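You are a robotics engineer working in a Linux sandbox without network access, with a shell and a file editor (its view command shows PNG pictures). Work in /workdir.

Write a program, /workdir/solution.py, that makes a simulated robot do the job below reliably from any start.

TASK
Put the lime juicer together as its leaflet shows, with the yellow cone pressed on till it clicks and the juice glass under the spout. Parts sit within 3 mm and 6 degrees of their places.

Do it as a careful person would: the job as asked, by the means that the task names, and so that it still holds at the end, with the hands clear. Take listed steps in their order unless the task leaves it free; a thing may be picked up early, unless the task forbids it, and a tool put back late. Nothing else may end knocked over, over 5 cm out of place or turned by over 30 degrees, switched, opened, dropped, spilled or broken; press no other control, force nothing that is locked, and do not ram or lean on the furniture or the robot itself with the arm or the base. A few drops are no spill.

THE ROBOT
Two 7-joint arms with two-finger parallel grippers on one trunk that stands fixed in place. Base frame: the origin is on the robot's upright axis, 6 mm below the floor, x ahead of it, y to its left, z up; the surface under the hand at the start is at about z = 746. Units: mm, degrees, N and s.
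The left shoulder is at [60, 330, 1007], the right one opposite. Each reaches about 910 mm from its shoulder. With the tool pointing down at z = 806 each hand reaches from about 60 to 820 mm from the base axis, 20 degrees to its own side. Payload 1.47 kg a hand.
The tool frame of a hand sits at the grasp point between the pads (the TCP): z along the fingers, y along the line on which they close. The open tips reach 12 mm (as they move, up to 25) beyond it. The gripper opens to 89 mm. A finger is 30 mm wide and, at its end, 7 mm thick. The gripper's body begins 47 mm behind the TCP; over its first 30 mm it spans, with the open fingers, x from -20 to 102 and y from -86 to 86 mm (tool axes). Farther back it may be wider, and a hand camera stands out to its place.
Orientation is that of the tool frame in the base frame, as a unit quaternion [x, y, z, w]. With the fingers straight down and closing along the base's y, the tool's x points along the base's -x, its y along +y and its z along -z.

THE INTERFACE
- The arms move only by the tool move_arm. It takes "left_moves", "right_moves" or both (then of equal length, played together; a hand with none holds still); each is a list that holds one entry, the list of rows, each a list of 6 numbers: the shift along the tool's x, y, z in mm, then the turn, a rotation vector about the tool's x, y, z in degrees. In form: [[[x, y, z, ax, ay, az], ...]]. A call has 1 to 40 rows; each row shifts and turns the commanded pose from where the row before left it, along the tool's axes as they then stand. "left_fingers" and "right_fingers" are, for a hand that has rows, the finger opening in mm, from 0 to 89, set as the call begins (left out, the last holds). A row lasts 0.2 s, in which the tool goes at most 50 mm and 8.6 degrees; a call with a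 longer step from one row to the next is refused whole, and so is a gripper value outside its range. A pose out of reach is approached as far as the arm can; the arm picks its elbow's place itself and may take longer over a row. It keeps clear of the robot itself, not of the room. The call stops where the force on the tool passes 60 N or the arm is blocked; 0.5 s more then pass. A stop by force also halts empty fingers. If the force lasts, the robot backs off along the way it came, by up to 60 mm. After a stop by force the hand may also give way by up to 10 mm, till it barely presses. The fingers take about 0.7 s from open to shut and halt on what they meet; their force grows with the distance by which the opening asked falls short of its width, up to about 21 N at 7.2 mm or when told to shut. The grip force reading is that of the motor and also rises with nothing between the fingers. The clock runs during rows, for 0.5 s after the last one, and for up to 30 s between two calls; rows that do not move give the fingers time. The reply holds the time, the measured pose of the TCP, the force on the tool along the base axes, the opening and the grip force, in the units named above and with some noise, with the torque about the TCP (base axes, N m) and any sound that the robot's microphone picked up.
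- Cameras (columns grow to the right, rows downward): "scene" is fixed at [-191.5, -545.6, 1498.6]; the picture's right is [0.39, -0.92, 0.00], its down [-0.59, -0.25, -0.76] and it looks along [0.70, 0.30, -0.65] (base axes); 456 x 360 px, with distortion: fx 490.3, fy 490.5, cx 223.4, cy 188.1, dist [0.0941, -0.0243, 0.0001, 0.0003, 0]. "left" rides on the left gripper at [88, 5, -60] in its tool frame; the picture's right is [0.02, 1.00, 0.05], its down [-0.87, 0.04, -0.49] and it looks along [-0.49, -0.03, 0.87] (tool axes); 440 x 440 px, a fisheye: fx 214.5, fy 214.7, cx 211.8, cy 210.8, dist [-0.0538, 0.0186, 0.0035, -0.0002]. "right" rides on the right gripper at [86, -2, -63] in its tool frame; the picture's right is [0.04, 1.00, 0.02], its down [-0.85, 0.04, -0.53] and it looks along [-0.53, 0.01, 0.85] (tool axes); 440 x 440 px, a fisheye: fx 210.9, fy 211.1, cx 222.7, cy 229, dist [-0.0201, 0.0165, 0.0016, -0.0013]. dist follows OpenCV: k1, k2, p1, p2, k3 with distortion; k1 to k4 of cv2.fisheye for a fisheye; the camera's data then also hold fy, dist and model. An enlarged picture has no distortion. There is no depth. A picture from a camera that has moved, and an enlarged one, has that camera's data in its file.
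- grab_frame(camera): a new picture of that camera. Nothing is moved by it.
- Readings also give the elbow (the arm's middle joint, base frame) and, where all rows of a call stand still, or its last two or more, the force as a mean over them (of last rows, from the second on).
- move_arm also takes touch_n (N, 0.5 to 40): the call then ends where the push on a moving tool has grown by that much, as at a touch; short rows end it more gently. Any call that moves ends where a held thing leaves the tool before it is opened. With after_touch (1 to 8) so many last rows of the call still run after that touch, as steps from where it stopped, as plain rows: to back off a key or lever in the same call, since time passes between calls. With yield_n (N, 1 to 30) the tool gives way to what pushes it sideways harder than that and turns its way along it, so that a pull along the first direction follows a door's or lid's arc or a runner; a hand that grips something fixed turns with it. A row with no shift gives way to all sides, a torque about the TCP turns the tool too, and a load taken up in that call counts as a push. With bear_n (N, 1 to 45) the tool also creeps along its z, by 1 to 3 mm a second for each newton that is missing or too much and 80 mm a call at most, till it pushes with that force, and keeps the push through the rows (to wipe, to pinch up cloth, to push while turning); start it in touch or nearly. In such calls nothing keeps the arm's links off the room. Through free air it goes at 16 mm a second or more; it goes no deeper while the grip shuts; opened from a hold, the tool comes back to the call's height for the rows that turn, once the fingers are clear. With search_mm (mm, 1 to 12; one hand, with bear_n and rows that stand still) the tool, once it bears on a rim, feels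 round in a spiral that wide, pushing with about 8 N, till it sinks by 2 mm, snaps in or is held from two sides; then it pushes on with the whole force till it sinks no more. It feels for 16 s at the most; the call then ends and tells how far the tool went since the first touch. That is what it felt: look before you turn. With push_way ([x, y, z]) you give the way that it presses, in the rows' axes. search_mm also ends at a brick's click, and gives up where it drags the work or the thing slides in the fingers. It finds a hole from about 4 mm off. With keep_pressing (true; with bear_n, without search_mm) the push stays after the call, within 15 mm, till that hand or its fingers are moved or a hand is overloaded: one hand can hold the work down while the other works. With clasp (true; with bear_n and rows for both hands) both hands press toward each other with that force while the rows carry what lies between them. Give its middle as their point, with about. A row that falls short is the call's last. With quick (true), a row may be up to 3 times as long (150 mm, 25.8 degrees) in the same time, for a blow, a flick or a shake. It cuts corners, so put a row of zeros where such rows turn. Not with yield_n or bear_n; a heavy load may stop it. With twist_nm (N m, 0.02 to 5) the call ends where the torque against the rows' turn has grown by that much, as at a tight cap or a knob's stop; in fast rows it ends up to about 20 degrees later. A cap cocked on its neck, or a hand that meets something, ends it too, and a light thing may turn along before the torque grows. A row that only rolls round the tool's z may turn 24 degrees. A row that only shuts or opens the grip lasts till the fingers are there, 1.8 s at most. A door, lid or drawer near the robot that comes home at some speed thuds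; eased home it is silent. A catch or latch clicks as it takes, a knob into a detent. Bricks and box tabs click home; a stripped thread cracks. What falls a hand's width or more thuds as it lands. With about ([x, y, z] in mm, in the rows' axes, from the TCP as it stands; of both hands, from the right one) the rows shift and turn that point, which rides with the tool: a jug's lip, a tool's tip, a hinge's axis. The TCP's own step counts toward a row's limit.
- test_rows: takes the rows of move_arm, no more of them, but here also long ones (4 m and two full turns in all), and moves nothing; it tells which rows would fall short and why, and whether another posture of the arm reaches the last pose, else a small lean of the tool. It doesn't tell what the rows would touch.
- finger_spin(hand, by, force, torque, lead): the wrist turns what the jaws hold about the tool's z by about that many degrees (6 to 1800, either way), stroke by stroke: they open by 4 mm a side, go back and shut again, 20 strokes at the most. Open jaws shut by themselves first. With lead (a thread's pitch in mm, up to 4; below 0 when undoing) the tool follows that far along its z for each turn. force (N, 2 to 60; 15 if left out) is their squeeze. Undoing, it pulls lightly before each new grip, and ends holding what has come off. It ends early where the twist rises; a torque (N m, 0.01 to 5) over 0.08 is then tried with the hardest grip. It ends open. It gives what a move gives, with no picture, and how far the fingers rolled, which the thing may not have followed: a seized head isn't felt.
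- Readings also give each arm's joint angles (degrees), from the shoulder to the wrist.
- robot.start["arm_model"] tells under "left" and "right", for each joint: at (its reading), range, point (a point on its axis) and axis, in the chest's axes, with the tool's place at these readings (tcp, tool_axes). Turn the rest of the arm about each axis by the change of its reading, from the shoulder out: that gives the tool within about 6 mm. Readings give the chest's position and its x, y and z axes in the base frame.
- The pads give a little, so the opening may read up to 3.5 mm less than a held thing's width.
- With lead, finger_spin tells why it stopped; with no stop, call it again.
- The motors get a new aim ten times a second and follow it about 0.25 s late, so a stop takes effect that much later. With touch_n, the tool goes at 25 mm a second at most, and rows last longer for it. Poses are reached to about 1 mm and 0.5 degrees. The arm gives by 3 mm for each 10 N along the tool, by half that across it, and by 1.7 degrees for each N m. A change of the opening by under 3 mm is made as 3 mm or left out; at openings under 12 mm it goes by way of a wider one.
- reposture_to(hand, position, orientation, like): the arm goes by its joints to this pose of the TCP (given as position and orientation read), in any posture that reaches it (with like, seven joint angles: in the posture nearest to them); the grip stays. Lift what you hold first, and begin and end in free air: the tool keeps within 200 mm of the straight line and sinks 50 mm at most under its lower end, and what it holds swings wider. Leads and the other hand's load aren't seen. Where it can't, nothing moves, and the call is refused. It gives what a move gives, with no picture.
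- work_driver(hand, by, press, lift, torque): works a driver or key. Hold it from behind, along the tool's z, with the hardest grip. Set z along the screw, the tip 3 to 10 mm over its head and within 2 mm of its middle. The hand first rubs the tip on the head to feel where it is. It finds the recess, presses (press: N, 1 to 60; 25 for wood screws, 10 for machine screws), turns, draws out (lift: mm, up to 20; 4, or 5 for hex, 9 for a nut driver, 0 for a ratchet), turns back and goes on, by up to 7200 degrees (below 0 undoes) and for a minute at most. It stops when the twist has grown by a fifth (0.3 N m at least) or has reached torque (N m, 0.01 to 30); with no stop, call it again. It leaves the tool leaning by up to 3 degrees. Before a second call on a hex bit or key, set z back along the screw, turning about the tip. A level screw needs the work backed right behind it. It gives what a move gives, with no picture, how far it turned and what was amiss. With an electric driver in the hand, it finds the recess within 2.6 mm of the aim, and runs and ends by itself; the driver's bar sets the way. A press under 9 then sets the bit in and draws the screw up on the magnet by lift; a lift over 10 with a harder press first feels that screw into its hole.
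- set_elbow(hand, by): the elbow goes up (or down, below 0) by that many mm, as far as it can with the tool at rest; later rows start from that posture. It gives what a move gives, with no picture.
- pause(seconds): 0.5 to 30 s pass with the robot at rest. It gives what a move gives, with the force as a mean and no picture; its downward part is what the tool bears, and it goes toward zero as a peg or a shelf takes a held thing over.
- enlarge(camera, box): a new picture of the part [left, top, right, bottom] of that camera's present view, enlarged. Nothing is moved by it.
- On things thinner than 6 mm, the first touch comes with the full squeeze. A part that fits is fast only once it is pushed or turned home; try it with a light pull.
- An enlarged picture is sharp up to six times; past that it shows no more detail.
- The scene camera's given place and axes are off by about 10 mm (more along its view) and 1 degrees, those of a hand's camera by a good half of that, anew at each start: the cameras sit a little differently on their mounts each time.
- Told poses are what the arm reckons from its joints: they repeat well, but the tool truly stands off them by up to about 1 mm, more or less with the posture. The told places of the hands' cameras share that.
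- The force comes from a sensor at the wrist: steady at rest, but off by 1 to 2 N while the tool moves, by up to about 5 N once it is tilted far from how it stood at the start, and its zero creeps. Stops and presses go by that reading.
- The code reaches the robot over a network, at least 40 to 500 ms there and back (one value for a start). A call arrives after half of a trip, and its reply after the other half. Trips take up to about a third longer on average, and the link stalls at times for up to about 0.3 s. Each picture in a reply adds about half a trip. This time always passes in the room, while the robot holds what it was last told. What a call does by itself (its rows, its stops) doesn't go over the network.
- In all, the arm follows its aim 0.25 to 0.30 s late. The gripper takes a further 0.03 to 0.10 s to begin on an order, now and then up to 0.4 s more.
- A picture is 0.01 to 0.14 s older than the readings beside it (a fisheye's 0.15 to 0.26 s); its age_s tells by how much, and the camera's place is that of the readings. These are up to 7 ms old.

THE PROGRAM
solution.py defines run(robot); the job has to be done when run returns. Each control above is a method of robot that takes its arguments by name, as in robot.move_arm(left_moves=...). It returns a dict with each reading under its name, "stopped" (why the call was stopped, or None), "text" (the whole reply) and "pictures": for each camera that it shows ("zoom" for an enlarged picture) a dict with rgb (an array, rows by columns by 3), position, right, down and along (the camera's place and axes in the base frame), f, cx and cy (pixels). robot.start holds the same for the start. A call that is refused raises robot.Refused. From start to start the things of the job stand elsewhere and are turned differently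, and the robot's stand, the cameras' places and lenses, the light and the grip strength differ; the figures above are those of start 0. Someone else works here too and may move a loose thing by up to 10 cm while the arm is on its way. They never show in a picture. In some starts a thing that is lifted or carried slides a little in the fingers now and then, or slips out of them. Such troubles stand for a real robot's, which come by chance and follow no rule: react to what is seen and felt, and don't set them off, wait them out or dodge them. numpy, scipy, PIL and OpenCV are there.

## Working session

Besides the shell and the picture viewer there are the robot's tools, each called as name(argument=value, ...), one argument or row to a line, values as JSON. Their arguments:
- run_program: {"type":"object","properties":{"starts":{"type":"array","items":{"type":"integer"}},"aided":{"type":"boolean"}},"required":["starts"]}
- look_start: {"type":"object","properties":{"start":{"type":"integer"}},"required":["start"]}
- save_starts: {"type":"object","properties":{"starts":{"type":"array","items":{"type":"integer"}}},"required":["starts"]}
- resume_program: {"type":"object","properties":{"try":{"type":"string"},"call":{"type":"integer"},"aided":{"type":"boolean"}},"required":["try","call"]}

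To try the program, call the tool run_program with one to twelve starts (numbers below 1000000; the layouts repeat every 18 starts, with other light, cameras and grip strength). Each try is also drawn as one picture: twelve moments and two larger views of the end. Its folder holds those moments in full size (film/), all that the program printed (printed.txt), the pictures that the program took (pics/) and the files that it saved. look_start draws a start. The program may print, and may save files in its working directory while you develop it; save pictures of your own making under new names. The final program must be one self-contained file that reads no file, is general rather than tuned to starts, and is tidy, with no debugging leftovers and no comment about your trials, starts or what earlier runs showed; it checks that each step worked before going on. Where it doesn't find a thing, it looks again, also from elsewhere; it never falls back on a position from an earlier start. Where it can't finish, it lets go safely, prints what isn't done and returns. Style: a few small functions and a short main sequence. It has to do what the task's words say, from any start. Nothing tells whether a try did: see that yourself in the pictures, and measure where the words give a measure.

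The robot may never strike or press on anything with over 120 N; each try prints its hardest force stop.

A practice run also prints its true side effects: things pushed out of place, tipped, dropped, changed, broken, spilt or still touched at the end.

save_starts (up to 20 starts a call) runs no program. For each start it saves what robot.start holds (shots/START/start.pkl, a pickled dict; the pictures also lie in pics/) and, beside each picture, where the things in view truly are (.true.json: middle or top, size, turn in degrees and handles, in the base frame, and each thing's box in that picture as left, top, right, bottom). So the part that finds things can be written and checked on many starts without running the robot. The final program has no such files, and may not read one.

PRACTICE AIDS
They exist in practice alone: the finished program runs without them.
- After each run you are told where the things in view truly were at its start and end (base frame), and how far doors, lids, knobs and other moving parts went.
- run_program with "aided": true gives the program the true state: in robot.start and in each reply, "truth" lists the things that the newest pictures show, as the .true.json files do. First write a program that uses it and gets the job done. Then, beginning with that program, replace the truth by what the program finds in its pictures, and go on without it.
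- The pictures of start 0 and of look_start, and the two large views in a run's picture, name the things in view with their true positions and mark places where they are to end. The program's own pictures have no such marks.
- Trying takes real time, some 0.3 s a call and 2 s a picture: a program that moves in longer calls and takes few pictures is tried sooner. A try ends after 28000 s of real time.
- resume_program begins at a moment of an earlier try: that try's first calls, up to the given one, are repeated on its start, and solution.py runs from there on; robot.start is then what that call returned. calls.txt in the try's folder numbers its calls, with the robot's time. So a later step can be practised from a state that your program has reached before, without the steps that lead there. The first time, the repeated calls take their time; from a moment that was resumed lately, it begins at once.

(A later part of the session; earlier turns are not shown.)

```bash
cd /workdir && cat build.sh && wc src/*.py && cat src/c_task.py
```

```text
#!/bin/bash
cd /workdir; if [ "$1" = final ]; then cat src/a_vision.py src/b_arm.py src/c_task.py > solution.py; else cat src/a_vision.py src/b_arm.py src/c_task.py dev/z_dev.py > solution.py; fi
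cat src/a_vision.py src/b_arm.py src/c_task.py > dev/sol.py; python3 -m py_compile solution.py
  512  3460 24680 src/a_vision.py
  190  1099  8802 src/b_arm.py
  663  4317 32076 src/c_task.py
 1365  8876 65558 total


# ---------------------------------------------------------------- the work place

ORDER = [CUP, GRID, SPINDLE, GLASS, BOWL, SIEVE, SMALL_CONE, LARGE_CONE, COVER]
ON_TRAY = [CUP, GRID, GLASS]
ON_BASE = [SPINDLE, BOWL, SIEVE, SMALL_CONE, LARGE_CONE, COVER]
RESTS_ON = {GRID: CUP, GLASS: GRID, SIEVE: BOWL, SMALL_CONE: SPINDLE, LARGE_CONE: SMALL_CONE, COVER: SIEVE}
PLAINEST_FIRST = [SIEVE, BOWL, LARGE_CONE, SMALL_CONE, CUP, COVER, SPINDLE, GRID, GLASS]
WHOLE_BOARD = 130, 260


class Bench:
    """The arms, and what is known of where things are."""

    def __init__(self, robot):
        self.arms = [Arm(robot, 'left'), Arm(robot, 'right')]
        self.workers = []     # the arms that reach the juicer, once their cameras are calibrated
        self.board = self.base = None
        self.loose = {}       # poses of the parts still to be fitted
        self.last = {}        # where the parts that a hand went for were last known to be
        self.fitted = {}      # poses of the fitted parts, in the juicer's axes
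        self.bad_grips = []   # tool poses at which the fingers failed

    def things(self, without=None):
        poses = {BASE: self.base, **self.loose, **{part: self.base @ T for part, T in self.fitted.items()}}
        return {part: T for part, T in poses.items() if part is not without}

    def relief(self, without=None):
        return Relief(self.board, self.things(without))

    def top(self):
        return max(T[2, 3] + part.height for part, T in self.things().items())

    def place(self, part):
        """Where a part belongs."""
        return self.base @ pose(part.seat[0] * part.size, 0, part.seat[1] * part.size)

    def seat(self, part):
        """Where a part goes in; this follows the part below where that sits a little off its place."""
        below = RESTS_ON.get(part)
        off = (self.things()[below] - self.place(below))[:2, 3] if below in self.fitted else np.zeros(2)
        return pose(*off * (.4 if part is GLASS else .8)) @ self.place(part)

    def seated(self, part, T, within=0):
        off = inv(self.place(part)) @ T
        aside = max(norm(off[:2, 3]), norm((T - self.seat(part))[:2, 3]))
        turn = wrap(heading(off), part.period) if part.period > 90 else 0
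        return (aside < max(part.play, within) and -6 < off[2, 3] < 3.5
                and tilt(off) < 2 + 60 / part.radius and abs(turn) < 5)

    def in_cup(self, part, T):
        return part is GRID and self.seated(part, T @ pose(rz=heading(self.base) - heading(T)), within=7)

    def on_grid(self, part, T):
        return part is GLASS and norm((T - self.seat(part))[:3, 3]) < 25

    def free_place(self, arm):
        """A place on the board with room round it, at a handy distance from the arm."""
        places = self.board @ shifted(pose(), span(100, 20), span(260, 20))
        things = [*self.things().items(), (BOWL, self.seat(CUP))]
        room = np.min([norm((places - T)[:, :2, 3], axis=1) - part.radius for part, T in things], 0)
        distance = norm(places[:, :2, 3] - arm.shoulder[:2], axis=1)
        return places[np.argmax(np.minimum(room, 120) - abs(distance - 490) / 4)]

    def nearest(self, T):
        return min(self.workers, key=lambda arm: norm(T[:3, 3] - arm.shoulder))

    def clicked(self):
        return any(arm.clicked for arm in self.arms)

    def look(self, arm, part, T):
        """An enlarged view of a part that is expected at T."""
        out = part.annex[0] / 7
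        middle, radius = T @ pose(out, 0, part.height * .6), np.hypot(part.radius, part.height / 2) + out
        near = [(other, at) for other, at in self.things().items() if norm((at - T)[:2, 3]) < 150]
        return arm.look(middle[:3, 3], radius + 12, near)


def park(bench, arm):
    """Takes a hand up and to its own end of the table, out of the other arm's way."""
    out = 0 if bench.base is None else 500 + arm.sign * bench.base[1, 3]
    home = pose(370, arm.sign * np.clip(out, 400, 520), arm.shoulder[2] + 90) @ DOWN
    if norm((arm.tool - home)[:3, 3]) > 30:
        arm.rise(bench.top() + 85)
        arm.swing(home)


def travel(bench, arm, goal, opening=None):
    """Takes an empty hand over everything on the board to a pose."""
    for other in bench.arms:
        if other is not arm:
            park(bench, other)
    if norm((goal - arm.tool)[:2, 3]) > 25 or norm(six(inv(arm.tool) @ goal)[3:]) > 30:
        arm.rise(bench.top() + 85)
        arm.swing(at_least(goal, bench.top() + 85))
    if not np.allclose(arm.aim, goal) or opening is not None and abs(arm.read('opening') - opening) > 3:
        arm.go(at_least(goal, min(arm.tool[2, 3], bench.top() + 45)), goal, opening=opening)


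def safe_height(bench, part, held, tools, margin):
    """The height at which a hand, and the part that it holds, would be clear of other things at all of these poses."""
    points = apply(tools, np.vstack([Gripper(part.width).skin(), apply(held, part.skin(8))]))
    gaps = np.minimum(bench.relief().gaps(points, margin), points[..., 2] - bench.board[2, 3] - 65)
    return (tools[:, 2, 3] - gaps.min(1)).max() + 25


def carry(bench, arm, part, held, goal):
    """Takes a held part over whatever stands in its way."""
    height = max(safe_height(bench, part, held, arm.way([goal], 15), 24), goal[2, 3])
    gently = [backed(arm.aim, by) for by in (3, 8, 15, 25)]
    arm.go(*gently, at_least(gently[-1], height), at_least(goal, height), goal, step=30)


# ---------------------------------------------------------------- finding things

def vantage(arm, T, height, twist, aside=0):
    """A tool pose within easy reach from which to look at T."""
    return arm.drawn_in(pose(*T[:3, 3] + (0, 0, height), rz=arm.bearing(T) + twist) @ DOWN @ pose(y=aside), 605)


def look_round(bench, T):
    """Views of a place from four sides."""
    arm, views = bench.nearest(T), []
    for twist in np.array([135, 45, -45, -135]) * (1 if arm.twist(arm.tool) > 0 else -1):
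        travel(bench, arm, at_least(vantage(arm, T, 190, twist), bench.top() + 85), opening=89)
        views.append(arm.look(T[:3, 3], 160))
    return views


def find_juicer(bench):
    """Finds board and juicer base roughly; if they don't show from where the hands are, from other places."""
    views = [arm.first_view for arm in bench.arms] if bench.board is None else []
    for twist in (110, -110, 0, None):
        if views:
            board, size = find_board(views, bench.arms[0].shoulder[2] - 255)
            base, score = search(views, BASE, Relief(board, {}), board, WHOLE_BOARD)
            if score > .7 * BASE.least:
                bench.board, bench.base, Part.size = board, base, Part.size * size
                return
        if twist is None:
            raise Trouble('the juicer base is not in sight')
        for arm in bench.arms:
            park(bench, arm)
        for arm in bench.arms:
< truncated lines 201-409 >
...aks against taking a part at each of these poses, and the best opening of the fingers for each."""
    wide, narrow = crowding(relief, tools, part.width + 16), crowding(relief, tools, part.width + 7) + 6
    strain = [max(arm.strain(tool), arm.strain(raised(tool, 70))) for tool in tools]
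    failed = [30 * sum(norm(six(inv(bad) @ tool)) < 15 for bad in bench.bad_grips) for tool in tools]
    at_hand = [.2 * (norm(six(inv(arm.tool) @ tool)[3:]) < 10) for tool in tools]
    cost = np.minimum(wide, narrow) + blindness(relief, tools) + strain + failed - at_hand
    return cost, part.width + np.where(wide < narrow, 16, 7)


def put_costs(relief, arm, part, tools):
    """What speaks against letting go of a part at each of these poses."""
    strain = [max(arm.strain(tool), arm.strain(lookout(part, tool))) for tool in tools]
    return crowding(relief, raised(tools, part.drop + 1), part.width + 13) + blindness(relief, tools) + strain


def moves(bench, relief, arm, part, T, place=None, tip=0):
    """For each grip, the arm's easiest way to take a part from T to its seat, or to a place on the board.

    There it may be tipped: a little, so that it settles on its foot, or by 90 degrees, so that it lies.
    """
    to_seat, lying = place is None, tip == 90
    misfit = 5000 * (np.subtract.outer(FACINGS, FACINGS) % (part.period * to_seat or 10) > 0)
    if part is BOWL:          # the camera should see its spout
        misfit = misfit + (wrap(FACINGS) / 35) ** 2
    for lean, side in grips(part, T):
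        stance = pose(ry=tip * np.sign(lean)) @ pose(z=-part.height / 2 * lying)
        rests = bench.seat(part) @ TURNS if to_seat else relief.dropped(place @ TURNS @ stance, part.skin(6))
        takes, puts = T @ TURNS @ grip_pose(part, lean, side), rests @ grip_pose(part, lean, side)
        take_cost, openings = take_costs(bench, relief, arm, part, takes)
        put_cost = put_costs(relief, arm, part, puts)
        if lying:             # it should be easy to set upright from there
            put_cost += [arm.strain(rest @ grip_pose(part, 45 * np.sign(lean))) for rest in rests]
        if part is SPINDLE and to_seat and lean > 20:
            put_cost += 20    # the camera would not see its square foot
        turn = np.subtract.outer([arm.twist(tool) for tool in takes], [arm.twist(tool) for tool in puts])
        cost = np.add.outer(take_cost, put_cost) + misfit + abs(turn) / 120 + 12 * (not to_seat) + 33 * lying
        i, j = np.unravel_index(cost.argmin(), cost.shape)
        yield Move(cost[i, j], arm, takes[i], puts[j], to_seat, openings[i])


def cheapest(options, part):
    best = min(options, key=lambda move: move.cost)
    if best.cost > 1000:
        raise Trouble(f'no hand can take the {part.name} as it lies')
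    return best


def plan(bench, part, T):
    """The easiest move of a part to its seat; if it lies too awkwardly for that, to a free place first."""
    relief = bench.relief(without=part)
    options = [move for arm in bench.workers for move in moves(bench, relief, arm, part, T)]
    if min(move.cost for move in options) > 12:
        tips = {0: part is not SPINDLE, 40: tilt(T) > 50 and part.height < 2 * part.radius, 90: tilt(T) > 50}
        for arm, tip in product(bench.workers, filter(tips.get, tips)):
            options += moves(bench, relief, arm, part, T, bench.free_place(arm), tip)
    return cheapest(options, part)


def plan_press(bench, point):
    """The arm, and the pose of its tool, that press down on a point most squarely."""
    def cost(option):
        arm, tool = option
        return arm.strain(raised(tool, 15)) + (180 - tilt(tool)) / 3 + arm.stretch(tool) / 500

    tools = [fingertips(point, facing, lean) for lean, facing in product(span(15, 5), span(180, 15))]
    return min(product(bench.workers, tools), key=cost)


# ---------------------------------------------------------------- fitting one part

def relocate(bench, view, thing, near):
    """Corrects the place of the base or of a fitted part by how far it shows shifted near a pose."""
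    known = bench.things()[thing]
    T, score = spot(view, thing, known, 6)
    shift = pose(*(T @ inv(known) @ near - near)[:2, 3])
    if score < .6 * thing.least or norm(shift[:2, 3]) > 6:
        raise Trouble(f'the {thing.name} is not where it was')
    if thing is BASE:
        bench.base = shift @ known
    else:
        bench.fitted[thing] = inv(bench.base) @ shift @ known


def sight(bench, arm, part, T, lean):
    """The exact pose of a part that is expected at T, under the hand."""
    view = bench.look(arm, part, T)
    T, score = spot(view, part, T, lean=lean)
    if score < part.least - .07:
        raise Trouble(f'the {part.name} is not where it should be')
    if bench.on_grid(part, T):
        relocate(bench, view, BASE, T)
    return T


def hover(bench, part):
    """Goes over a loose part and looks at it closely; gives its pose and the move planned for it."""
    T = bench.last[part] = bench.loose.pop(part)
    for _ in range(3):
        move = plan(bench, part, T)
        travel(bench, move.arm, clear_of(part, T, move.take, 37), move.opening)
        change = sight(bench, move.arm, part, T, lean=2 * (tilt(T) > .1)) @ inv(T)
        T, move = change @ T, move._replace(take=change @ move.take)
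        if norm(six(change)[3:]) < 8:
            break
    return T, move


def pick(bench, arm, part, T, take):
    """Takes hold of a part; gives its pose in the tool's axes."""
    bench.bad_grips.append(take)
    arm.go(clear_of(part, T, take, 12))
    if arm.feel_to(take) and arm.tool[2, 3] > take[2, 3] + 3 + part.drop:
        raise Trouble(f'the fingers met something on their way to the {part.name}')
    arm.fingers(max(0, part.width * part.size - 9))   # no farther, in case they ride up on it
    if abs(arm.read('opening') - part.width * part.size) > 2.5 + part.width / 15:
        let_go(arm, part, T)
        raise Trouble(f'the fingers missed the {part.name}')
    arm.fingers(0)
    bench.bad_grips.clear()
    return inv(arm.tool) @ T


def slid_pose(view, part, T, pads):
    """The pose, and a size factor, of a held part if it has slid from T or swung between the pads."""
    slides = np.array(list(product(span(9, 1.5), np.arange(-9, 27, 1.5), span(15, 3))))
    poses = np.array([pads @ pose(x, 0, z, ry=swing) @ inv(pads) @ T for x, z, swing in slides])
    rough = poses[np.argmax(scores(view, part, poses) - norm(slides, axis=1) / 200)]
    return fit([view], part, T, (1, .4, 4, .7, 2.5, 0, .02), pivot=pads, first=[rough], reaches=(3, 3, 2, 1.3))[:2]


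def in_hand(bench, arm, part, held):
    """Looks how the part sits in the fingers now; gives its pose in the tool's axes."""
    T, pads = arm.tool @ held, arm.tool @ pose(z=12)
    view = bench.look(arm, part, T)
    seen = resized(*fit([view], part, T, (.3, .4, .05, .2, .2, 0, .02), pivot=pads)[:2])
    slid, size = slid_pose(view, part, T, pads)
    doubt = .04 + min(norm(six(inv(pads) @ slid @ inv(T) @ pads)), 12) / 120
    if scores(view, part, resized(slid, size)[None]) > scores(view, part, seen[None]) + doubt:
        T, seen = slid, resized(slid, size)
    if part.period:
        marked = fit([view], part, turned([view], part, seen, 180 if part is SPINDLE else 20), (.5, .5, .5, 0, 0, 6))[0]
        T, seen = (at @ pose(rz=heading(inv(at) @ marked)) for at in (T, seen))
    if scores(view, part, seen[None]) < .6 * part.least or not arm.grips():
        raise Trouble(f'the {part.name} no longer sits in the fingers as it was taken')
    return inv(arm.tool) @ T


def find_seat(bench, arm, part, held):
    """Looks past the held part at what it is to rest on."""
    seat = bench.seat(part)
    below = [BASE] * (part is GLASS) + [RESTS_ON.get(part, BASE)]
    view = arm.look(seat[:3, 3], below[0].radius + 25, [*bench.things().items(), (part, arm.tool @ held)])
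    for thing in below:
        relocate(bench, view, thing, seat)


def bring(bench, arm, part, held, put):
    """Brings a held part over its seat. The glass comes from the side if the spout is already there."""
    if part is GLASS and BOWL in bench.fitted:
        put = pose(*45 * bench.base[:2, 0], -12) @ put
    over = lookout(part, put)
    carry(bench, arm, part, held, at_least(over, safe_height(bench, part, held, over[None], 6)))
    find_seat(bench, arm, part, held)
    arm.go(at_least(put, arm.aim[2, 3] - 7), raised(put, part.entry + 23), step=20)


def lower(bench, arm, part, held, seat):
    """Lowers the held part into its seat by touch; where it catches, looks again and tries close by."""
    nearby = [(0, 0), (0, 0), (1, 0), (-1, 0), (0, 1), (0, -1), (2, 0), (-2, 0), (1, 1), (-1, -1), (-1, 1), (1, -1)]
    for attempt, (x, y) in enumerate(nearby):
        held = in_hand(bench, arm, part, held)
        now = heading(inv(seat) @ arm.tool @ held)
        turn = min(np.arange(0, 360, part.period) if part.period else [now],
                   key=lambda a: abs(wrap(a - now)) / 10 + arm.strain(seat @ pose(rz=a) @ inv(held)))
        goal = pose(*.8 * arm.tool[:2, :2] @ (x, y)) @ seat @ pose(rz=turn) @ inv(held)
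        arm.go(at_least(arm.aim, goal[2, 3] + part.entry + 4), raised(goal, part.entry + 4), step=10)
        if not (arm.feel_to(raised(goal, -8)) and arm.grips()):
            raise Trouble(f'the {part.name} did not meet its seat')
        if arm.tool[2, 3] - goal[2, 3] < part.drop + min(2.3 + attempt / 2, 4.3):
            return centre(bench, arm, part, seat @ pose(rz=turn))
        arm.go(raised(goal, part.entry + 10), step=10)
    raise Trouble(f'the {part.name} does not go into its seat')


def centre(bench, arm, part, T):
    """Draws the part just put at T toward its place, and with it the parts below, which have play."""
    back = .8 * (bench.place(part) - T)[:2, 3]
    if norm(back) < .6 or part is GLASS:
        return T
    arm.go(pose(*back, 1) @ arm.aim, step=1)
    return pose(*back) @ T


def set_down(bench, arm, part, held, put):
    """Sets a held part on the board; gives the pose in which it will rest."""
    if norm((arm.tool - put)[:3, 3]) > 30 or norm(six(inv(arm.tool) @ put)[3:]) > 5:
        carry(bench, arm, part, held, raised(put, 25))
    arm.feel_to(raised(put, -10))
    T = put @ held
    return T if tilt(T) > 50 else pose(*T[:2, 3], bench.board[2, 3] - part.sunk, rz=heading(T))


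def let_go(arm, part, T):
    arm.play(arm.rows([backed(arm.aim, 1.5)], 9) + [STILL] * 2, max(part.width, arm.read('opening')) + 13)
    arm.go(clear_of(part, T, arm.tool, 30), step=12)


def turn_grid(bench, arm, T):
    """The grid can't be gripped inside the cup, so the cup is turned with it; gives the pose in which it then shows."""
    off = np.clip(wrap(heading(T) - heading(bench.base), GRID.period), -30, 30)
    cup = pose(*bench.things()[CUP][:3, 3], rz=heading(bench.base) + off)
    move = cheapest(moves(bench, bench.relief(without=CUP), arm, replace(CUP, period=360), cup), CUP)
    travel(bench, arm, clear_of(CUP, cup, move.take, 37), move.opening)
    pick(bench, arm, CUP, cup, move.take)
    arm.go(raised(move.take, 2), raised(move.put, 1.5), step=5)
    let_go(arm, CUP, cup)
    bench.fitted[CUP] = inv(bench.base) @ bench.place(CUP)
    return sight(bench, arm, GRID, move.put @ inv(move.take) @ T, lean=2)


def move_part(bench, part):
    """Makes the move planned for a part, unless it is in its seat already; gives the pose in which it then shows."""
    T, (_, arm, take, put, to_seat, _) = hover(bench, part)
    if bench.seated(part, T):
        return T
    if bench.in_cup(part, T):
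        return turn_grid(bench, arm, T)
    held = pick(bench, arm, part, T, take)
    try:
        if to_seat and not bench.on_grid(part, T):
            bring(bench, arm, part, held, put)
        T = lower(bench, arm, part, held, bench.seat(part)) if to_seat else set_down(bench, arm, part, held, put)
    except Trouble:
        bench.last[part] = arm.tool @ held
        arm.fingers(0)
        if arm.grips():
            bench.loose[part] = set_down(bench, arm, part, held, take)
            let_go(arm, part, T)
        raise
    bench.last[part] = T
    let_go(arm, part, T)
    return sight(bench, arm, part, T, lean=2 * (not to_seat or part not in (SPINDLE, SMALL_CONE, LARGE_CONE)))


def fit_part(bench, part):
    """Puts a part in its seat, and sets it right if it then doesn't sit well."""
    if part not in bench.loose:
        find_again(bench, part)
    for within in (0, 0, 2.6, 3):
        T = move_part(bench, part)
        if bench.seated(part, T, within) or part is SMALL_CONE and bench.clicked():
            bench.fitted[part] = inv(bench.base) @ T
            return
        bench.loose[part] = T
    del bench.loose[part]
    raise Trouble(f'the {part.name} sits off its place')


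def press_cone(bench):
    """Presses on the yellow cone's tip with shut fingers, in short strokes of growing force, till it clicks."""
    def sunk(by):             # the arm gives way outward under the load, so it aims a little inward
        return pose(*-by / 4 * pose(rz=arm.bearing(tool))[:2, 0], -by) @ tool

    arm, tool = plan_press(bench, bench.things()[SMALL_CONE] @ pose(z=SMALL_CONE.height))
    travel(bench, arm, raised(tool, 25), opening=0)
    for start, force in ((-5, 30), (-5, 40), (6, 40)):
        if not arm.clicked:
            arm.go(sunk(-8), sunk(start), step=10)
            arm.play(arm.rows([sunk(55)], 5), touch_n=force)
    arm.go(raised(tool, 40), step=12)
    if not arm.clicked:
        raise Trouble('the yellow cone did not click')


# ---------------------------------------------------------------- the job

def assemble(bench):
    """Does whatever is still to be done, in the leaflet's order."""
    for part in ORDER:
        if part is COVER:     # the work so far may have shaken the glass off its place
            bench.loose[GLASS] = bench.base @ bench.fitted.pop(GLASS)
            fit_part(bench, GLASS)
        if part not in bench.fitted:
            fit_part(bench, part)
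        if part is SMALL_CONE and not bench.clicked():
            press_cone(bench)


def undone(bench):
    missing = [f'the {part.name} is not in its place' for part in ORDER if part not in bench.fitted]
    return missing + ['the yellow cone has not clicked'] * (not bench.clicked())


def run(robot):
    bench, setbacks = Bench(robot), Counter()
    while max(setbacks.values(), default=0) < 6:
        try:
            (inspect if bench.workers else get_ready)(bench)
            if not undone(bench):
                break
            assemble(bench)
        except (Trouble, robot.Refused) as trouble:
            print(f'Setback: {trouble}.')
        setbacks[len(undone(bench))] += 1
    for arm in bench.arms:
        try:
            park(bench, arm)
        except (Trouble, robot.Refused) as trouble:
            print(f'The {arm.side} hand could not withdraw: {trouble}.')
    print('Not done: ' + '; '.join(undone(bench)) + '.' if undone(bench) else 'The juicer is together.')
```

```bash
cd /workdir && cat src/b_arm.py && cat dev/meas.py && cat dev/lg.sh
```

```text
# ---------------------------------------------------------------- the arms

DOWN = pose(rx=180)           # fingers down, camera toward +x
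STILL = [0.0] * 6
FULL_STRETCH = 640            # from shoulder to wrist


def tip_length(opening):
    """How far the finger tips reach beyond the TCP; they swing on links 55 mm long."""
    return np.sqrt(55 ** 2 - (opening / 2 - 9) ** 2) - 29.7


def raised(T, by):
    return pose(z=by) @ T


def at_least(T, height):
    return raised(T, max(0, height - T[2, 3]))


def backed(tool, by):
    """The tool pose drawn upward along the faces of its fingers."""
    up = (0, 0, 1) - tool[2, 1] * tool[:3, 1]
    return pose(*by * up / norm(up)) @ tool


@dataclass
class Gripper:
    """The gripper's shape at one opening, in the tool's axes."""
    opening: float

    def holds(self, points):
        x, out = abs(points[..., 0]), abs(points[..., 1]) - self.opening / 2
        back = tip_length(self.opening) - points[..., 2]
        fingers = (x < 17) & (back > -1.5) & (out > -.8) & (out < np.where(back < 38, 15, 50))
        return fingers | (x < 28) & (points[..., 2] < -45)

    def skin(self):
        half, tip = self.opening / 2, tip_length(self.opening)
        corners = [(15, half, tip), (15, half + 7, tip), (8, half + 14, tip - 9), (15, half + 20, tip - 42),
                   (8, half + 50, -55), (22, 50, -50), (25, 0, -50), (25, 45, -77),
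                   (47, 25, -77), (47, 35, -170), (47, 40, -280)]
        edge = np.vstack([np.linspace(a, b, 4, endpoint=False) for a, b in zip(corners, corners[1:])])
        camera = [(x, y, z) for x, z in ((78, -68), (87, -63), (95, -58), (110, -82)) for y in span(16, 8)]
        return np.vstack([*[edge * (x, y, 1) for x, y in product(span(1, .5), (1, -1))], camera])


class Arm:
    def __init__(self, robot, side):
        self.robot, self.side, self.reply = robot, side, robot.start
        self.sign = 1 if side == 'left' else -1
        self.shoulder = np.add(robot.start['chest position'], robot.start['arm_model'][side]['point'][0])
        self.offset = np.zeros(3)  # makes its reckoning agree with the other arm's
        self.aim = self.tool       # the commanded pose, from which rows count
        self.lens = robot.start['pictures'][side]
        self.mount, self.white = np.eye(4), white_of(self.lens)
        self.first_view = View(self.lens, self.mount, self.white)
        self.bracket = inv(self.tool) @ self.first_view.told
        self.clicked = False

    def read(self, name):
        return np.array(self.reply[f'{self.side}_{name}'])

    @property
    def tool(self):
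        turn = Rotation.from_quat(self.read('orientation')).as_rotvec(degrees=True)
        return pose(*self.read('position') + self.offset, *turn)

    def bearing(self, T):
        x, y, _ = T[:3, 3] - self.shoulder
        return np.degrees(np.arctan2(y, x))

    def twist(self, T):
        """How far the wrist is turned from its middle with the tool at this pose."""
        return wrap(heading(T) - self.bearing(T))

    def stretch(self, T):
        """The distance from shoulder to wrist with the tool at this pose."""
        x, y, z = (self.shoulder - T[:3, 3]) @ T[:3, :3]
        return np.hypot(np.hypot(x, y) - 76, z + 247)

    def strain(self, T):
        """How awkward a pose is: 0 for an easy one, 1000 and more for one out of reach."""
        stretch, lean = self.stretch(T), 180 - tilt(T)
        across_body = max(-self.sign * (T[1, 3] - back * T[1, 2]) for back in (0, 247))
        return (1000 * (stretch > FULL_STRETCH or lean > 65 or across_body > 235) + (max(0, stretch - 595) / 18) ** 2
                + (max(0, 280 - stretch) / 25) ** 2 + (self.twist(T) / 150) ** 10 + (lean / 14) ** 2)

    def drawn_in(self, T, stretch=FULL_STRETCH + 3):
        """The pose, drawn back toward the shoulder as far as the arm's length asks."""
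        toward = (self.shoulder - T[:3, 3])[:2]
        for _ in range(int(norm(toward))):
            if self.stretch(T) <= stretch:
                break
            T = pose(*toward / norm(toward)) @ T
        return T

    def way(self, stops, step):
        """Poses from here through these stops; the wrist turns the way that keeps it off its end stop."""
        poses = [self.aim]
        wrist = self.sign * self.read('joint angles')[6]
        twist = wrist + wrap(self.twist(self.aim) - wrist)
        for stop in stops:
            start, goal = poses[-1], self.twist(stop)
            if abs(goal) > 165 and goal * twist < 0:
                goal += 360 * np.sign(twist)
            spin, twist = goal + self.bearing(stop) - twist - self.bearing(start), goal
            shift = (stop - start)[:3, 3]
            rest = six(inv(start) @ pose(rz=-spin) @ stop)[3:]
            n = int(max(norm(shift) / step, (abs(spin) + norm(rest)) / 8)) + 1
            attitude = pose(*-start[:3, 3]) @ start
            poses += [pose(*start[:3, 3] + shift * t, rz=spin * t) @ attitude @ pose(0, 0, 0, *rest * t)
                      for t in np.arange(1, n + 1) / n]
        return np.array([self.aim, *map(self.drawn_in, poses[1:])])

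    def rows(self, stops, step):
        poses = self.way(stops, step)
        return [six(inv(a) @ b).tolist() for a, b in zip(poses, poses[1:])]

    def note(self, reply, aim):
        """Takes in the reply to a move; tells whether the move ran to its end."""
        self.reply = reply
        self.clicked |= any(sound in str(reply.get('heard')) for sound in ('snap', 'click'))
        give = 2.5 + norm(self.read('contact_force'))
        self.aim = self.tool if reply['stopped'] or norm(six(inv(aim) @ self.tool)) > give else aim
        return not reply['stopped']

    def play(self, rows, opening=None, **options):
        """Plays rows; tells whether they all ran."""
        if opening is not None:
            options[f'{self.side}_fingers'] = float(min(opening, 89))
        for k in range(0, len(rows), 40):
            aim = self.aim
            for row in rows[k:k + 40]:
                aim = aim @ pose(*row)
            if not self.note(self.robot.move_arm(**{f'{self.side}_moves': [rows[k:k + 40]]}, **options), aim):
                return False
        return True

    def go(self, *stops, step=36, opening=None):
        if not self.play(self.rows(stops, step) + [STILL], opening):
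            raise Trouble(self.reply['stopped'])
        if norm((self.tool - self.drawn_in(stops[-1]))[:3, 3]) > 25:
            raise Trouble(f'the {self.side} hand fell short of its aim')

    def swing(self, T):
        """Goes to about this pose by the joints, and ends with the elbow on top, clear of the room."""
        T = self.drawn_in(T, 610)
        twist = np.clip(self.twist(T), -155, 155)
        T = pose(*T[:3, 3], rz=twist - self.twist(T)) @ pose(*-T[:3, 3]) @ T
        reply = self.robot.reposture_to(
            hand=self.side, position=(T[:3, 3] - self.offset).tolist(),
            orientation=Rotation.from_matrix(T[:3, :3]).as_quat().tolist(),
            like=[float(-self.sign * self.bearing(T @ pose(z=-247))), 0, 0, 90, 0, 90, float(self.sign * twist)])
        if not self.note(reply, T):
            raise Trouble(reply['stopped'])

    def feel_to(self, T):
        """Goes slowly toward a pose; tells whether it touched something on the way."""
        return not self.play(self.rows([T], 2.5), touch_n=4)

    def fingers(self, opening):
        self.play([STILL] * 3, opening)

    def grips(self):
        """Whether the shut fingers have something between them."""
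        return self.read('opening') > 1.5

    def rise(self, height):
        if self.tool[2, 3] < height - 5:
            self.go(at_least(self.tool, height), step=30)

    def look(self, at=None, radius=0, blockers=()):
        """A new view: the whole one, or one enlarged to a ball round a point."""
        picture, blur = None, 1
        if at is not None:
            centre = apply(inv(self.tool @ self.bracket @ self.mount), at[None])[0]
            middle = project(self.lens, centre)
            half = np.clip(self.lens['f'] * np.arctan(radius / norm(centre)), 37, 150)
            room = 230 - norm(middle - (self.lens['cx'], self.lens['cy']))
            if room > .85 * half:
                half = min(half, room)
                box = np.clip([middle - half, middle + half], 0, self.lens['rgb'].shape[1::-1])
                picture = self.robot.enlarge(camera=self.side, box=[int(v) for v in box.flat])['pictures']['zoom']
                blur = max(1.5, .5 * picture['f'] / norm(centre))
        picture = picture or self.robot.grab_frame(camera=self.side)['pictures'][self.side]
        return View({**picture, 'position': picture['position'] + self.offset}, self.mount, self.white, blur,
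                    [*blockers, (Gripper(self.read('opening')), self.tool)])
# stdin lines: start | base | cup | grid | glass | spindle or - | bowl | sieve | large | cover | small   (x y z yaw each)
import sys,numpy as np
N='cup grid glass spindle bowl sieve orange cover yellow'.split()
X=[96.45,96.45,96.45,0,15.5,0,0,0,0]; Z=np.array([5.9+7.8,9.9+6.9,23.7+34.45,99.9+30.15,113.3+19.75,138.2+14.9,149.3+24.7,159.9+35.65,146.1+19.25])-60.15
P=[0,180,0,90,360,0,0,0,0]
for l in sys.stdin:
    f=[x.split() for x in l.split('|')]; b=np.array(f[1],float); ps=[None if p==['-'] else np.array(p,float) for p in f[2:]]
    k=[i for i,p in enumerate(ps) if p is not None]
    s,z0=np.polyfit([0,*Z[k]],[b[2],*[ps[i][2] for i in k]],1)
    a=np.radians(b[3]-90); u=np.array([np.cos(a),np.sin(a)]); o=[]; m=0
    for i in k:
        e=ps[i][:3]-np.r_[b[:2]+u*s*(X[i]-38.9),z0+s*Z[i]]; y=(ps[i][3]-b[3]+P[i]/2)%P[i]-P[i]/2 if P[i] else None
        o.append(f"{N[i]} {np.linalg.norm(e):.1f}"+(f"/{y:.0f}°" if P[i] else '')); m=max(m,np.linalg.norm(e)/3,abs(y or 0)/6)
    print(f[0][0],'OK ' if m<=1 else 'BAD',f's={s:.3f}',' '.join(o))
#!/bin/bash
# short summary of runs: lg.sh 014
for d in /workdir/runs/$1_start*; do echo "== $d"; grep -E "PRINT|EVENT|MOVED|RESULT|END|Error|SLID|UNSEAT|RELAY|HUNT" $d/log.txt | grep -v -E "dev stop|snap|CRASH|Setback: (injected|stopped in row.*held thing)" | sed "s,; the commanded pose.*,," | cut -c1-${2:-210}; done
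```

```bash
cd /workdir && sed -n 150,372p src/c_task.py
```

```text
def fingertips(T, facing, lean):
    """The tool pose in which the shut fingers rest on a point."""
    return (pose(*T[:3, 3], rz=facing) @ pose(z=9 * abs(np.sin(np.radians(lean)))) @ DOWN
            @ pose(ry=lean) @ pose(z=-tip_length(0)))


def feel_deck(bench, arm, deck):
    """The pose of the base's top face with its height found by touch."""
    touch = min((fingertips(deck, arm.bearing(deck), lean) for lean in (0, 10, 20)), key=arm.strain)
    travel(bench, arm, raised(touch, 25), opening=0)
    felt = arm.feel_to(raised(touch, -25))
    deck = raised(deck, arm.tool[2, 3] - touch[2, 3])
    arm.go(raised(touch, 40))
    if not felt:
        raise Trouble('the fingers did not feel the juicer base')
    return deck


def calibrate(bench, arm):
    """Looks at the juicer base from all round and feels it; corrects the camera's mount and gives the base's pose."""
    views, seen = [], []
    way = 1 if arm.twist(arm.tool) > 0 else -1
    for twist, height, aside in ((140, 300, 0), (100, 220, 50), (20, 290, -70), (-40, 220, 60), (-130, 250, -60)):
        travel(bench, arm, vantage(arm, bench.base, height, twist * way, aside), opening=89)
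        views.append(bench.look(arm, BASE, bench.base))
        seen.append(spot(views[-1], BASE, seen[-1] if seen else bench.base, 21, 16 if seen else 32)[0])
        if scores(views[-1], BASE, seen[-1][None]) < .6 * BASE.least:
            raise Trouble('the juicer base is not where it was')
    deck = feel_deck(bench, arm, pose(*np.mean(seen, 0)[:3, 3], rz=heading(seen[-1])) @ pose(z=DECK * Part.size))
    slack = (20, 20, 0, 0, 0, 3) + (.04,) + (6, 6, 6, .7, .7, .7)
    base, size, mount = fit(views, BASE, deck @ pose(z=-DECK * Part.size), slack,
                            pivot=deck, first=seen, reaches=(3, 3, 2, 2, 1.3, 1))
    Part.size *= size
    for view in views:
        view.mount = arm.mount @ mount
    if min(scores(view, BASE, base[None]) for view in views) < BASE.least:
        raise Trouble('the juicer base moved while it was looked at')
    arm.mount = arm.mount @ mount
    return base


def survey(bench):
    """Looks over the whole board for the parts that are still loose."""
    views = []
    for y, twist in ((-210, 120), (-110, -120), (110, 120), (210, -120)):
        over = bench.board @ pose(20, y)
        arm = bench.nearest(over)
        travel(bench, arm, at_least(vantage(arm, over, 260, twist), bench.top() + 85), opening=89)
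        views.append(arm.look())
    boards = [fit(views, BOARD, raised(T, bench.base[2, 3] - T[2, 3]), (10, 10, 0, 0, 0, 2), reaches=(10, 5, 3, 2))[0]
              for T in (bench.board, find_board(views, bench.base[2, 3])[0])]
    bench.board, bench.loose = max(boards, key=lambda T: agreed(views, BOARD, T[None])[0]), {}
    for part in PLAINEST_FIRST:
        if part not in bench.fitted:
            T, score = search(views, part, bench.relief(), bench.board, WHOLE_BOARD)
            if score > .55 * part.least:
                bench.loose[part] = T


def get_ready(bench):
    """Finds the juicer, calibrates the arms that reach it, and finds the parts."""
    find_juicer(bench)
    arms = sorted(bench.arms, key=lambda arm: arm.stretch(bench.base @ DOWN))
    arms = [arm for arm in arms if arm is arms[0] or arm.stretch(raised(bench.base, 200) @ DOWN) < FULL_STRETCH + 90]
    bench.base = calibrate(bench, arms[0])
    for arm in arms[1:]:
        size, deck = Part.size, raised(bench.base, DECK * Part.size)
        offset = (deck - raised(calibrate(bench, arm), DECK * Part.size))[:3, 3]
        if norm(offset) > 4:
            raise Trouble('the juicer base moved while it was looked at')
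        arm.offset, arm.aim = arm.offset + offset, pose(*offset) @ arm.aim
        Part.size = (Part.size + size) / 2
        bench.base = raised(deck, -DECK * Part.size)
    bench.workers = arms
    survey(bench)


def hunt(bench, views, part, place):
    """A part's pose round a place, standing on the board or else fallen, and its score."""
    relief = bench.relief()
    for view in views:
        view.forget({BOARD: bench.board, **bench.things()})
    upright = search(views, part, relief, place, (130, 130))
    if upright[1] > part.least + .3:
        return upright
    fallen = search(views, part, relief, place, (65, 65), fallen=True)
    return fallen if fallen[1] > upright[1] + .03 else upright


def find_again(bench, part):
    """Looks for a missing part: where it seems to stand, where it was last, and then farther and farther off."""
    survey(bench)
    last = bench.last.get(part, bench.board)
    all_over = bench.board @ shifted(pose(), (-110, 80), (-285, -95, 95, 285))
    likely = [bench.loose.pop(part)] if part in bench.loose else []
    for T in [*likely, last, *sorted(all_over, key=lambda T: norm((T - last)[:2, 3]))]:
        place = pose(*T[:2, 3], (T[2, 3] + bench.board[2, 3]) / 2, rz=heading(bench.board))
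        T, score = hunt(bench, look_round(bench, place), part, place)
        if score > .2 + part.least / 2:
            bench.loose[part] = T
            return
    raise Trouble(f'the {part.name} is not in sight')


def standing_near(bench, views, part, T, reach):
    """The pose of a part that stands at the height of T and within a reach of it, and its score."""
    return search(views, part, Relief(raised(pose(*T[:3, 3]), part.sunk), {}), T, (reach, reach))


def follow_juicer(bench, views):
    """Finds the juicer again by its uppermost rim, in case it was moved."""
    rims = [BASE, *[part for part in (BOWL, SIEVE, COVER) if part in bench.last]][-2:]
    known = {part: bench.things().get(part, bench.seat(part)) for part in rims}
    seen = {part: standing_near(bench, views, part, known[part], 130) for part in rims}
    top = max(rims, key=lambda part: seen[part][1])
    shift = (seen[top][0] - known[top])[:2, 3]
    if seen[top][1] > .8 * top.least and norm(shift) > 2:
        bench.base = fit(views, BASE, turned(views, BASE, pose(*shift) @ bench.base), (.3, .3, 0, 0, 0, 2))[0]


def check_stack(bench, views, stack):
    """Notes whether the last part that was brought to a stack is in its seat."""
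    for part in reversed([part for part in stack if part in bench.last]):
        T, score = standing_near(bench, views, part, bench.seat(part), 0)
        shows = score > (.6 * part.least if part in bench.fitted else part.least + .12)
        if part is not GLASS:
            T = fit(views, part, T, (1.5, 1.5, 1.5, 1, 1))[0]
        if shows and part is not GLASS and bench.seated(part, T, within=7):
            bench.fitted.setdefault(part, inv(bench.base) @ T)
            bench.loose.pop(part, None)
        elif shows and (part is GLASS or bench.in_cup(part, T)):   # a close look will tell how well it sits
            bench.fitted.pop(part, None)
            bench.loose[part] = T
        elif part in bench.fitted:
            bench.loose[part] = bench.base @ bench.fitted.pop(part)
        elif part in bench.loose:
            continue
        return


def inspect(bench):
    """Looks at the juicer from all round and notes what is in its seat."""
    views = look_round(bench, bench.base @ pose(30, 0, 70))
    follow_juicer(bench, views)
    check_stack(bench, views, ON_BASE)
    if GLASS not in bench.fitted:
        check_stack(bench, sorted(views, key=lambda view: -view.eye(bench.base)[0])[:2], ON_TRAY)


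# ---------------------------------------------------------------- choosing a grip

FACINGS = np.arange(0, 360, 10)
TURNS = np.array([pose(rz=facing) for facing in FACINGS])
Move = namedtuple('Move', 'cost arm take put to_seat opening')


def grip_pose(part, lean, side=1):
    """The tool's pose in the axes of the gripped part; with a lean of over 90 degrees it comes from the part's foot."""
    sine, cosine = abs(np.sin(np.radians(lean))), abs(np.cos(np.radians(lean)))
    if abs(lean) <= 90:
        height = max(part.tips * part.size + 11 * sine, part.brim + 15 * sine)
    else:
        height = min(part.height - 6, part.tips + 14) - 11 * sine
    past_axis = 11 * min(1, abs(lean) / 45) ** 2
    if abs(lean) > 35:        # the tips must stay off the table under a lying part
        past_axis = min(past_axis - part.brim, part.width / 2 - 2 - 15 * cosine)
    return (pose(past_axis * np.sign(lean), side * part.aside * part.size, height) @ DOWN
            @ pose(ry=lean) @ pose(z=-tip_length(part.width * part.size)))


def clear_of(part, T, tool, by):
    """The pose of a gripping tool, lifted till its fingers are that far over the part."""
    return backed(tool, part.height - part.tips + part.width / 2 * np.sin(np.radians(tilt(T))) + by)


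def lookout(part, tool):
    """From where a hand that holds the part sees past it to its seat."""
    return at_least(tool @ pose(-18, 0, -85), tool[2, 3] + part.entry + 30)


def crowding(relief, tools, opening):
    """How close the gripper comes to other things at each of these poses; 0 if it is well clear."""
    skin = Gripper(opening).skin()
    points, back = apply(tools, skin), tip_length(opening) - skin[:, 2]
    deepest = np.maximum(0, -relief.gaps(points).min(1))
    return 10 * deepest + 1000 * (relief.gaps(points[:, back > 30]) < 0).any(1) + sum(
        cost * (relief.gaps(points, margin) < np.minimum(margin, back / 4 - 1)).any(1)
        for margin, cost in ((0, 40), (2, 10), (4, 3), (8, 1), (12, .5)))


def blindness(relief, tools):
    """How far other things would block the camera's view of the fingers, a little over each of these poses."""
    points = apply(tools, np.linspace((87, 0, -90), (26, 0, -15), 12))
    return sum(cost * (relief.gaps(points, margin) < 0).any(1) for margin, cost in ((0, 10), (24, 3)))


def grips(part, T):
    """The leans of the fingers, and the sides of its axis, with which a part at T can be gripped."""
    most = 30 if part.radius > 50 else min(30 + tilt(T), 90 if part.brim else 135)
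    leans = [lean for lean in (0, 7, 14, 21, 30, 45, 60, 90, 135) if lean <= most]
    return product({*leans, *np.negative(leans)}, (1, -1) if part.aside else (1,))


def take_costs(bench, relief, arm, part, tools):
    """What speaks against taking a part at each of these poses, and the best opening of the fingers for each."""
    wide, narrow = crowding(relief, tools, part.width + 16), crowding(relief, tools, part.width + 7) + 6
    strain = [max(arm.strain(tool), arm.strain(raised(tool, 70))) for tool in tools]
    failed = [30 * sum(norm(six(inv(bad) @ tool)) < 15 for bad in bench.bad_grips) for tool in tools]
    at_hand = [.2 * (norm(six(inv(arm.tool) @ tool)[3:]) < 10) for tool in tools]
    cost = np.minimum(wide, narrow) + blindness(relief, tools) + strain + failed - at_hand
    return cost, part.width + np.where(wide < narrow, 16, 7)


def put_costs(relief, arm, part, tools):
    """What speaks against letting go of a part at each of these poses."""
    strain = [max(arm.strain(tool), arm.strain(lookout(part, tool))) for tool in tools]
    return crowding(relief, raised(tools, part.drop + 1), part.width + 13) + blindness(relief, tools) + strain


def moves(bench, relief, arm, part, T, place=None, tip=0):
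    """For each grip, the arm's easiest way to take a part from T to its seat, or to a place on the board.

    There it may be tipped: a little, so that it settles on its foot, or by 90 degrees, so that it lies.
```

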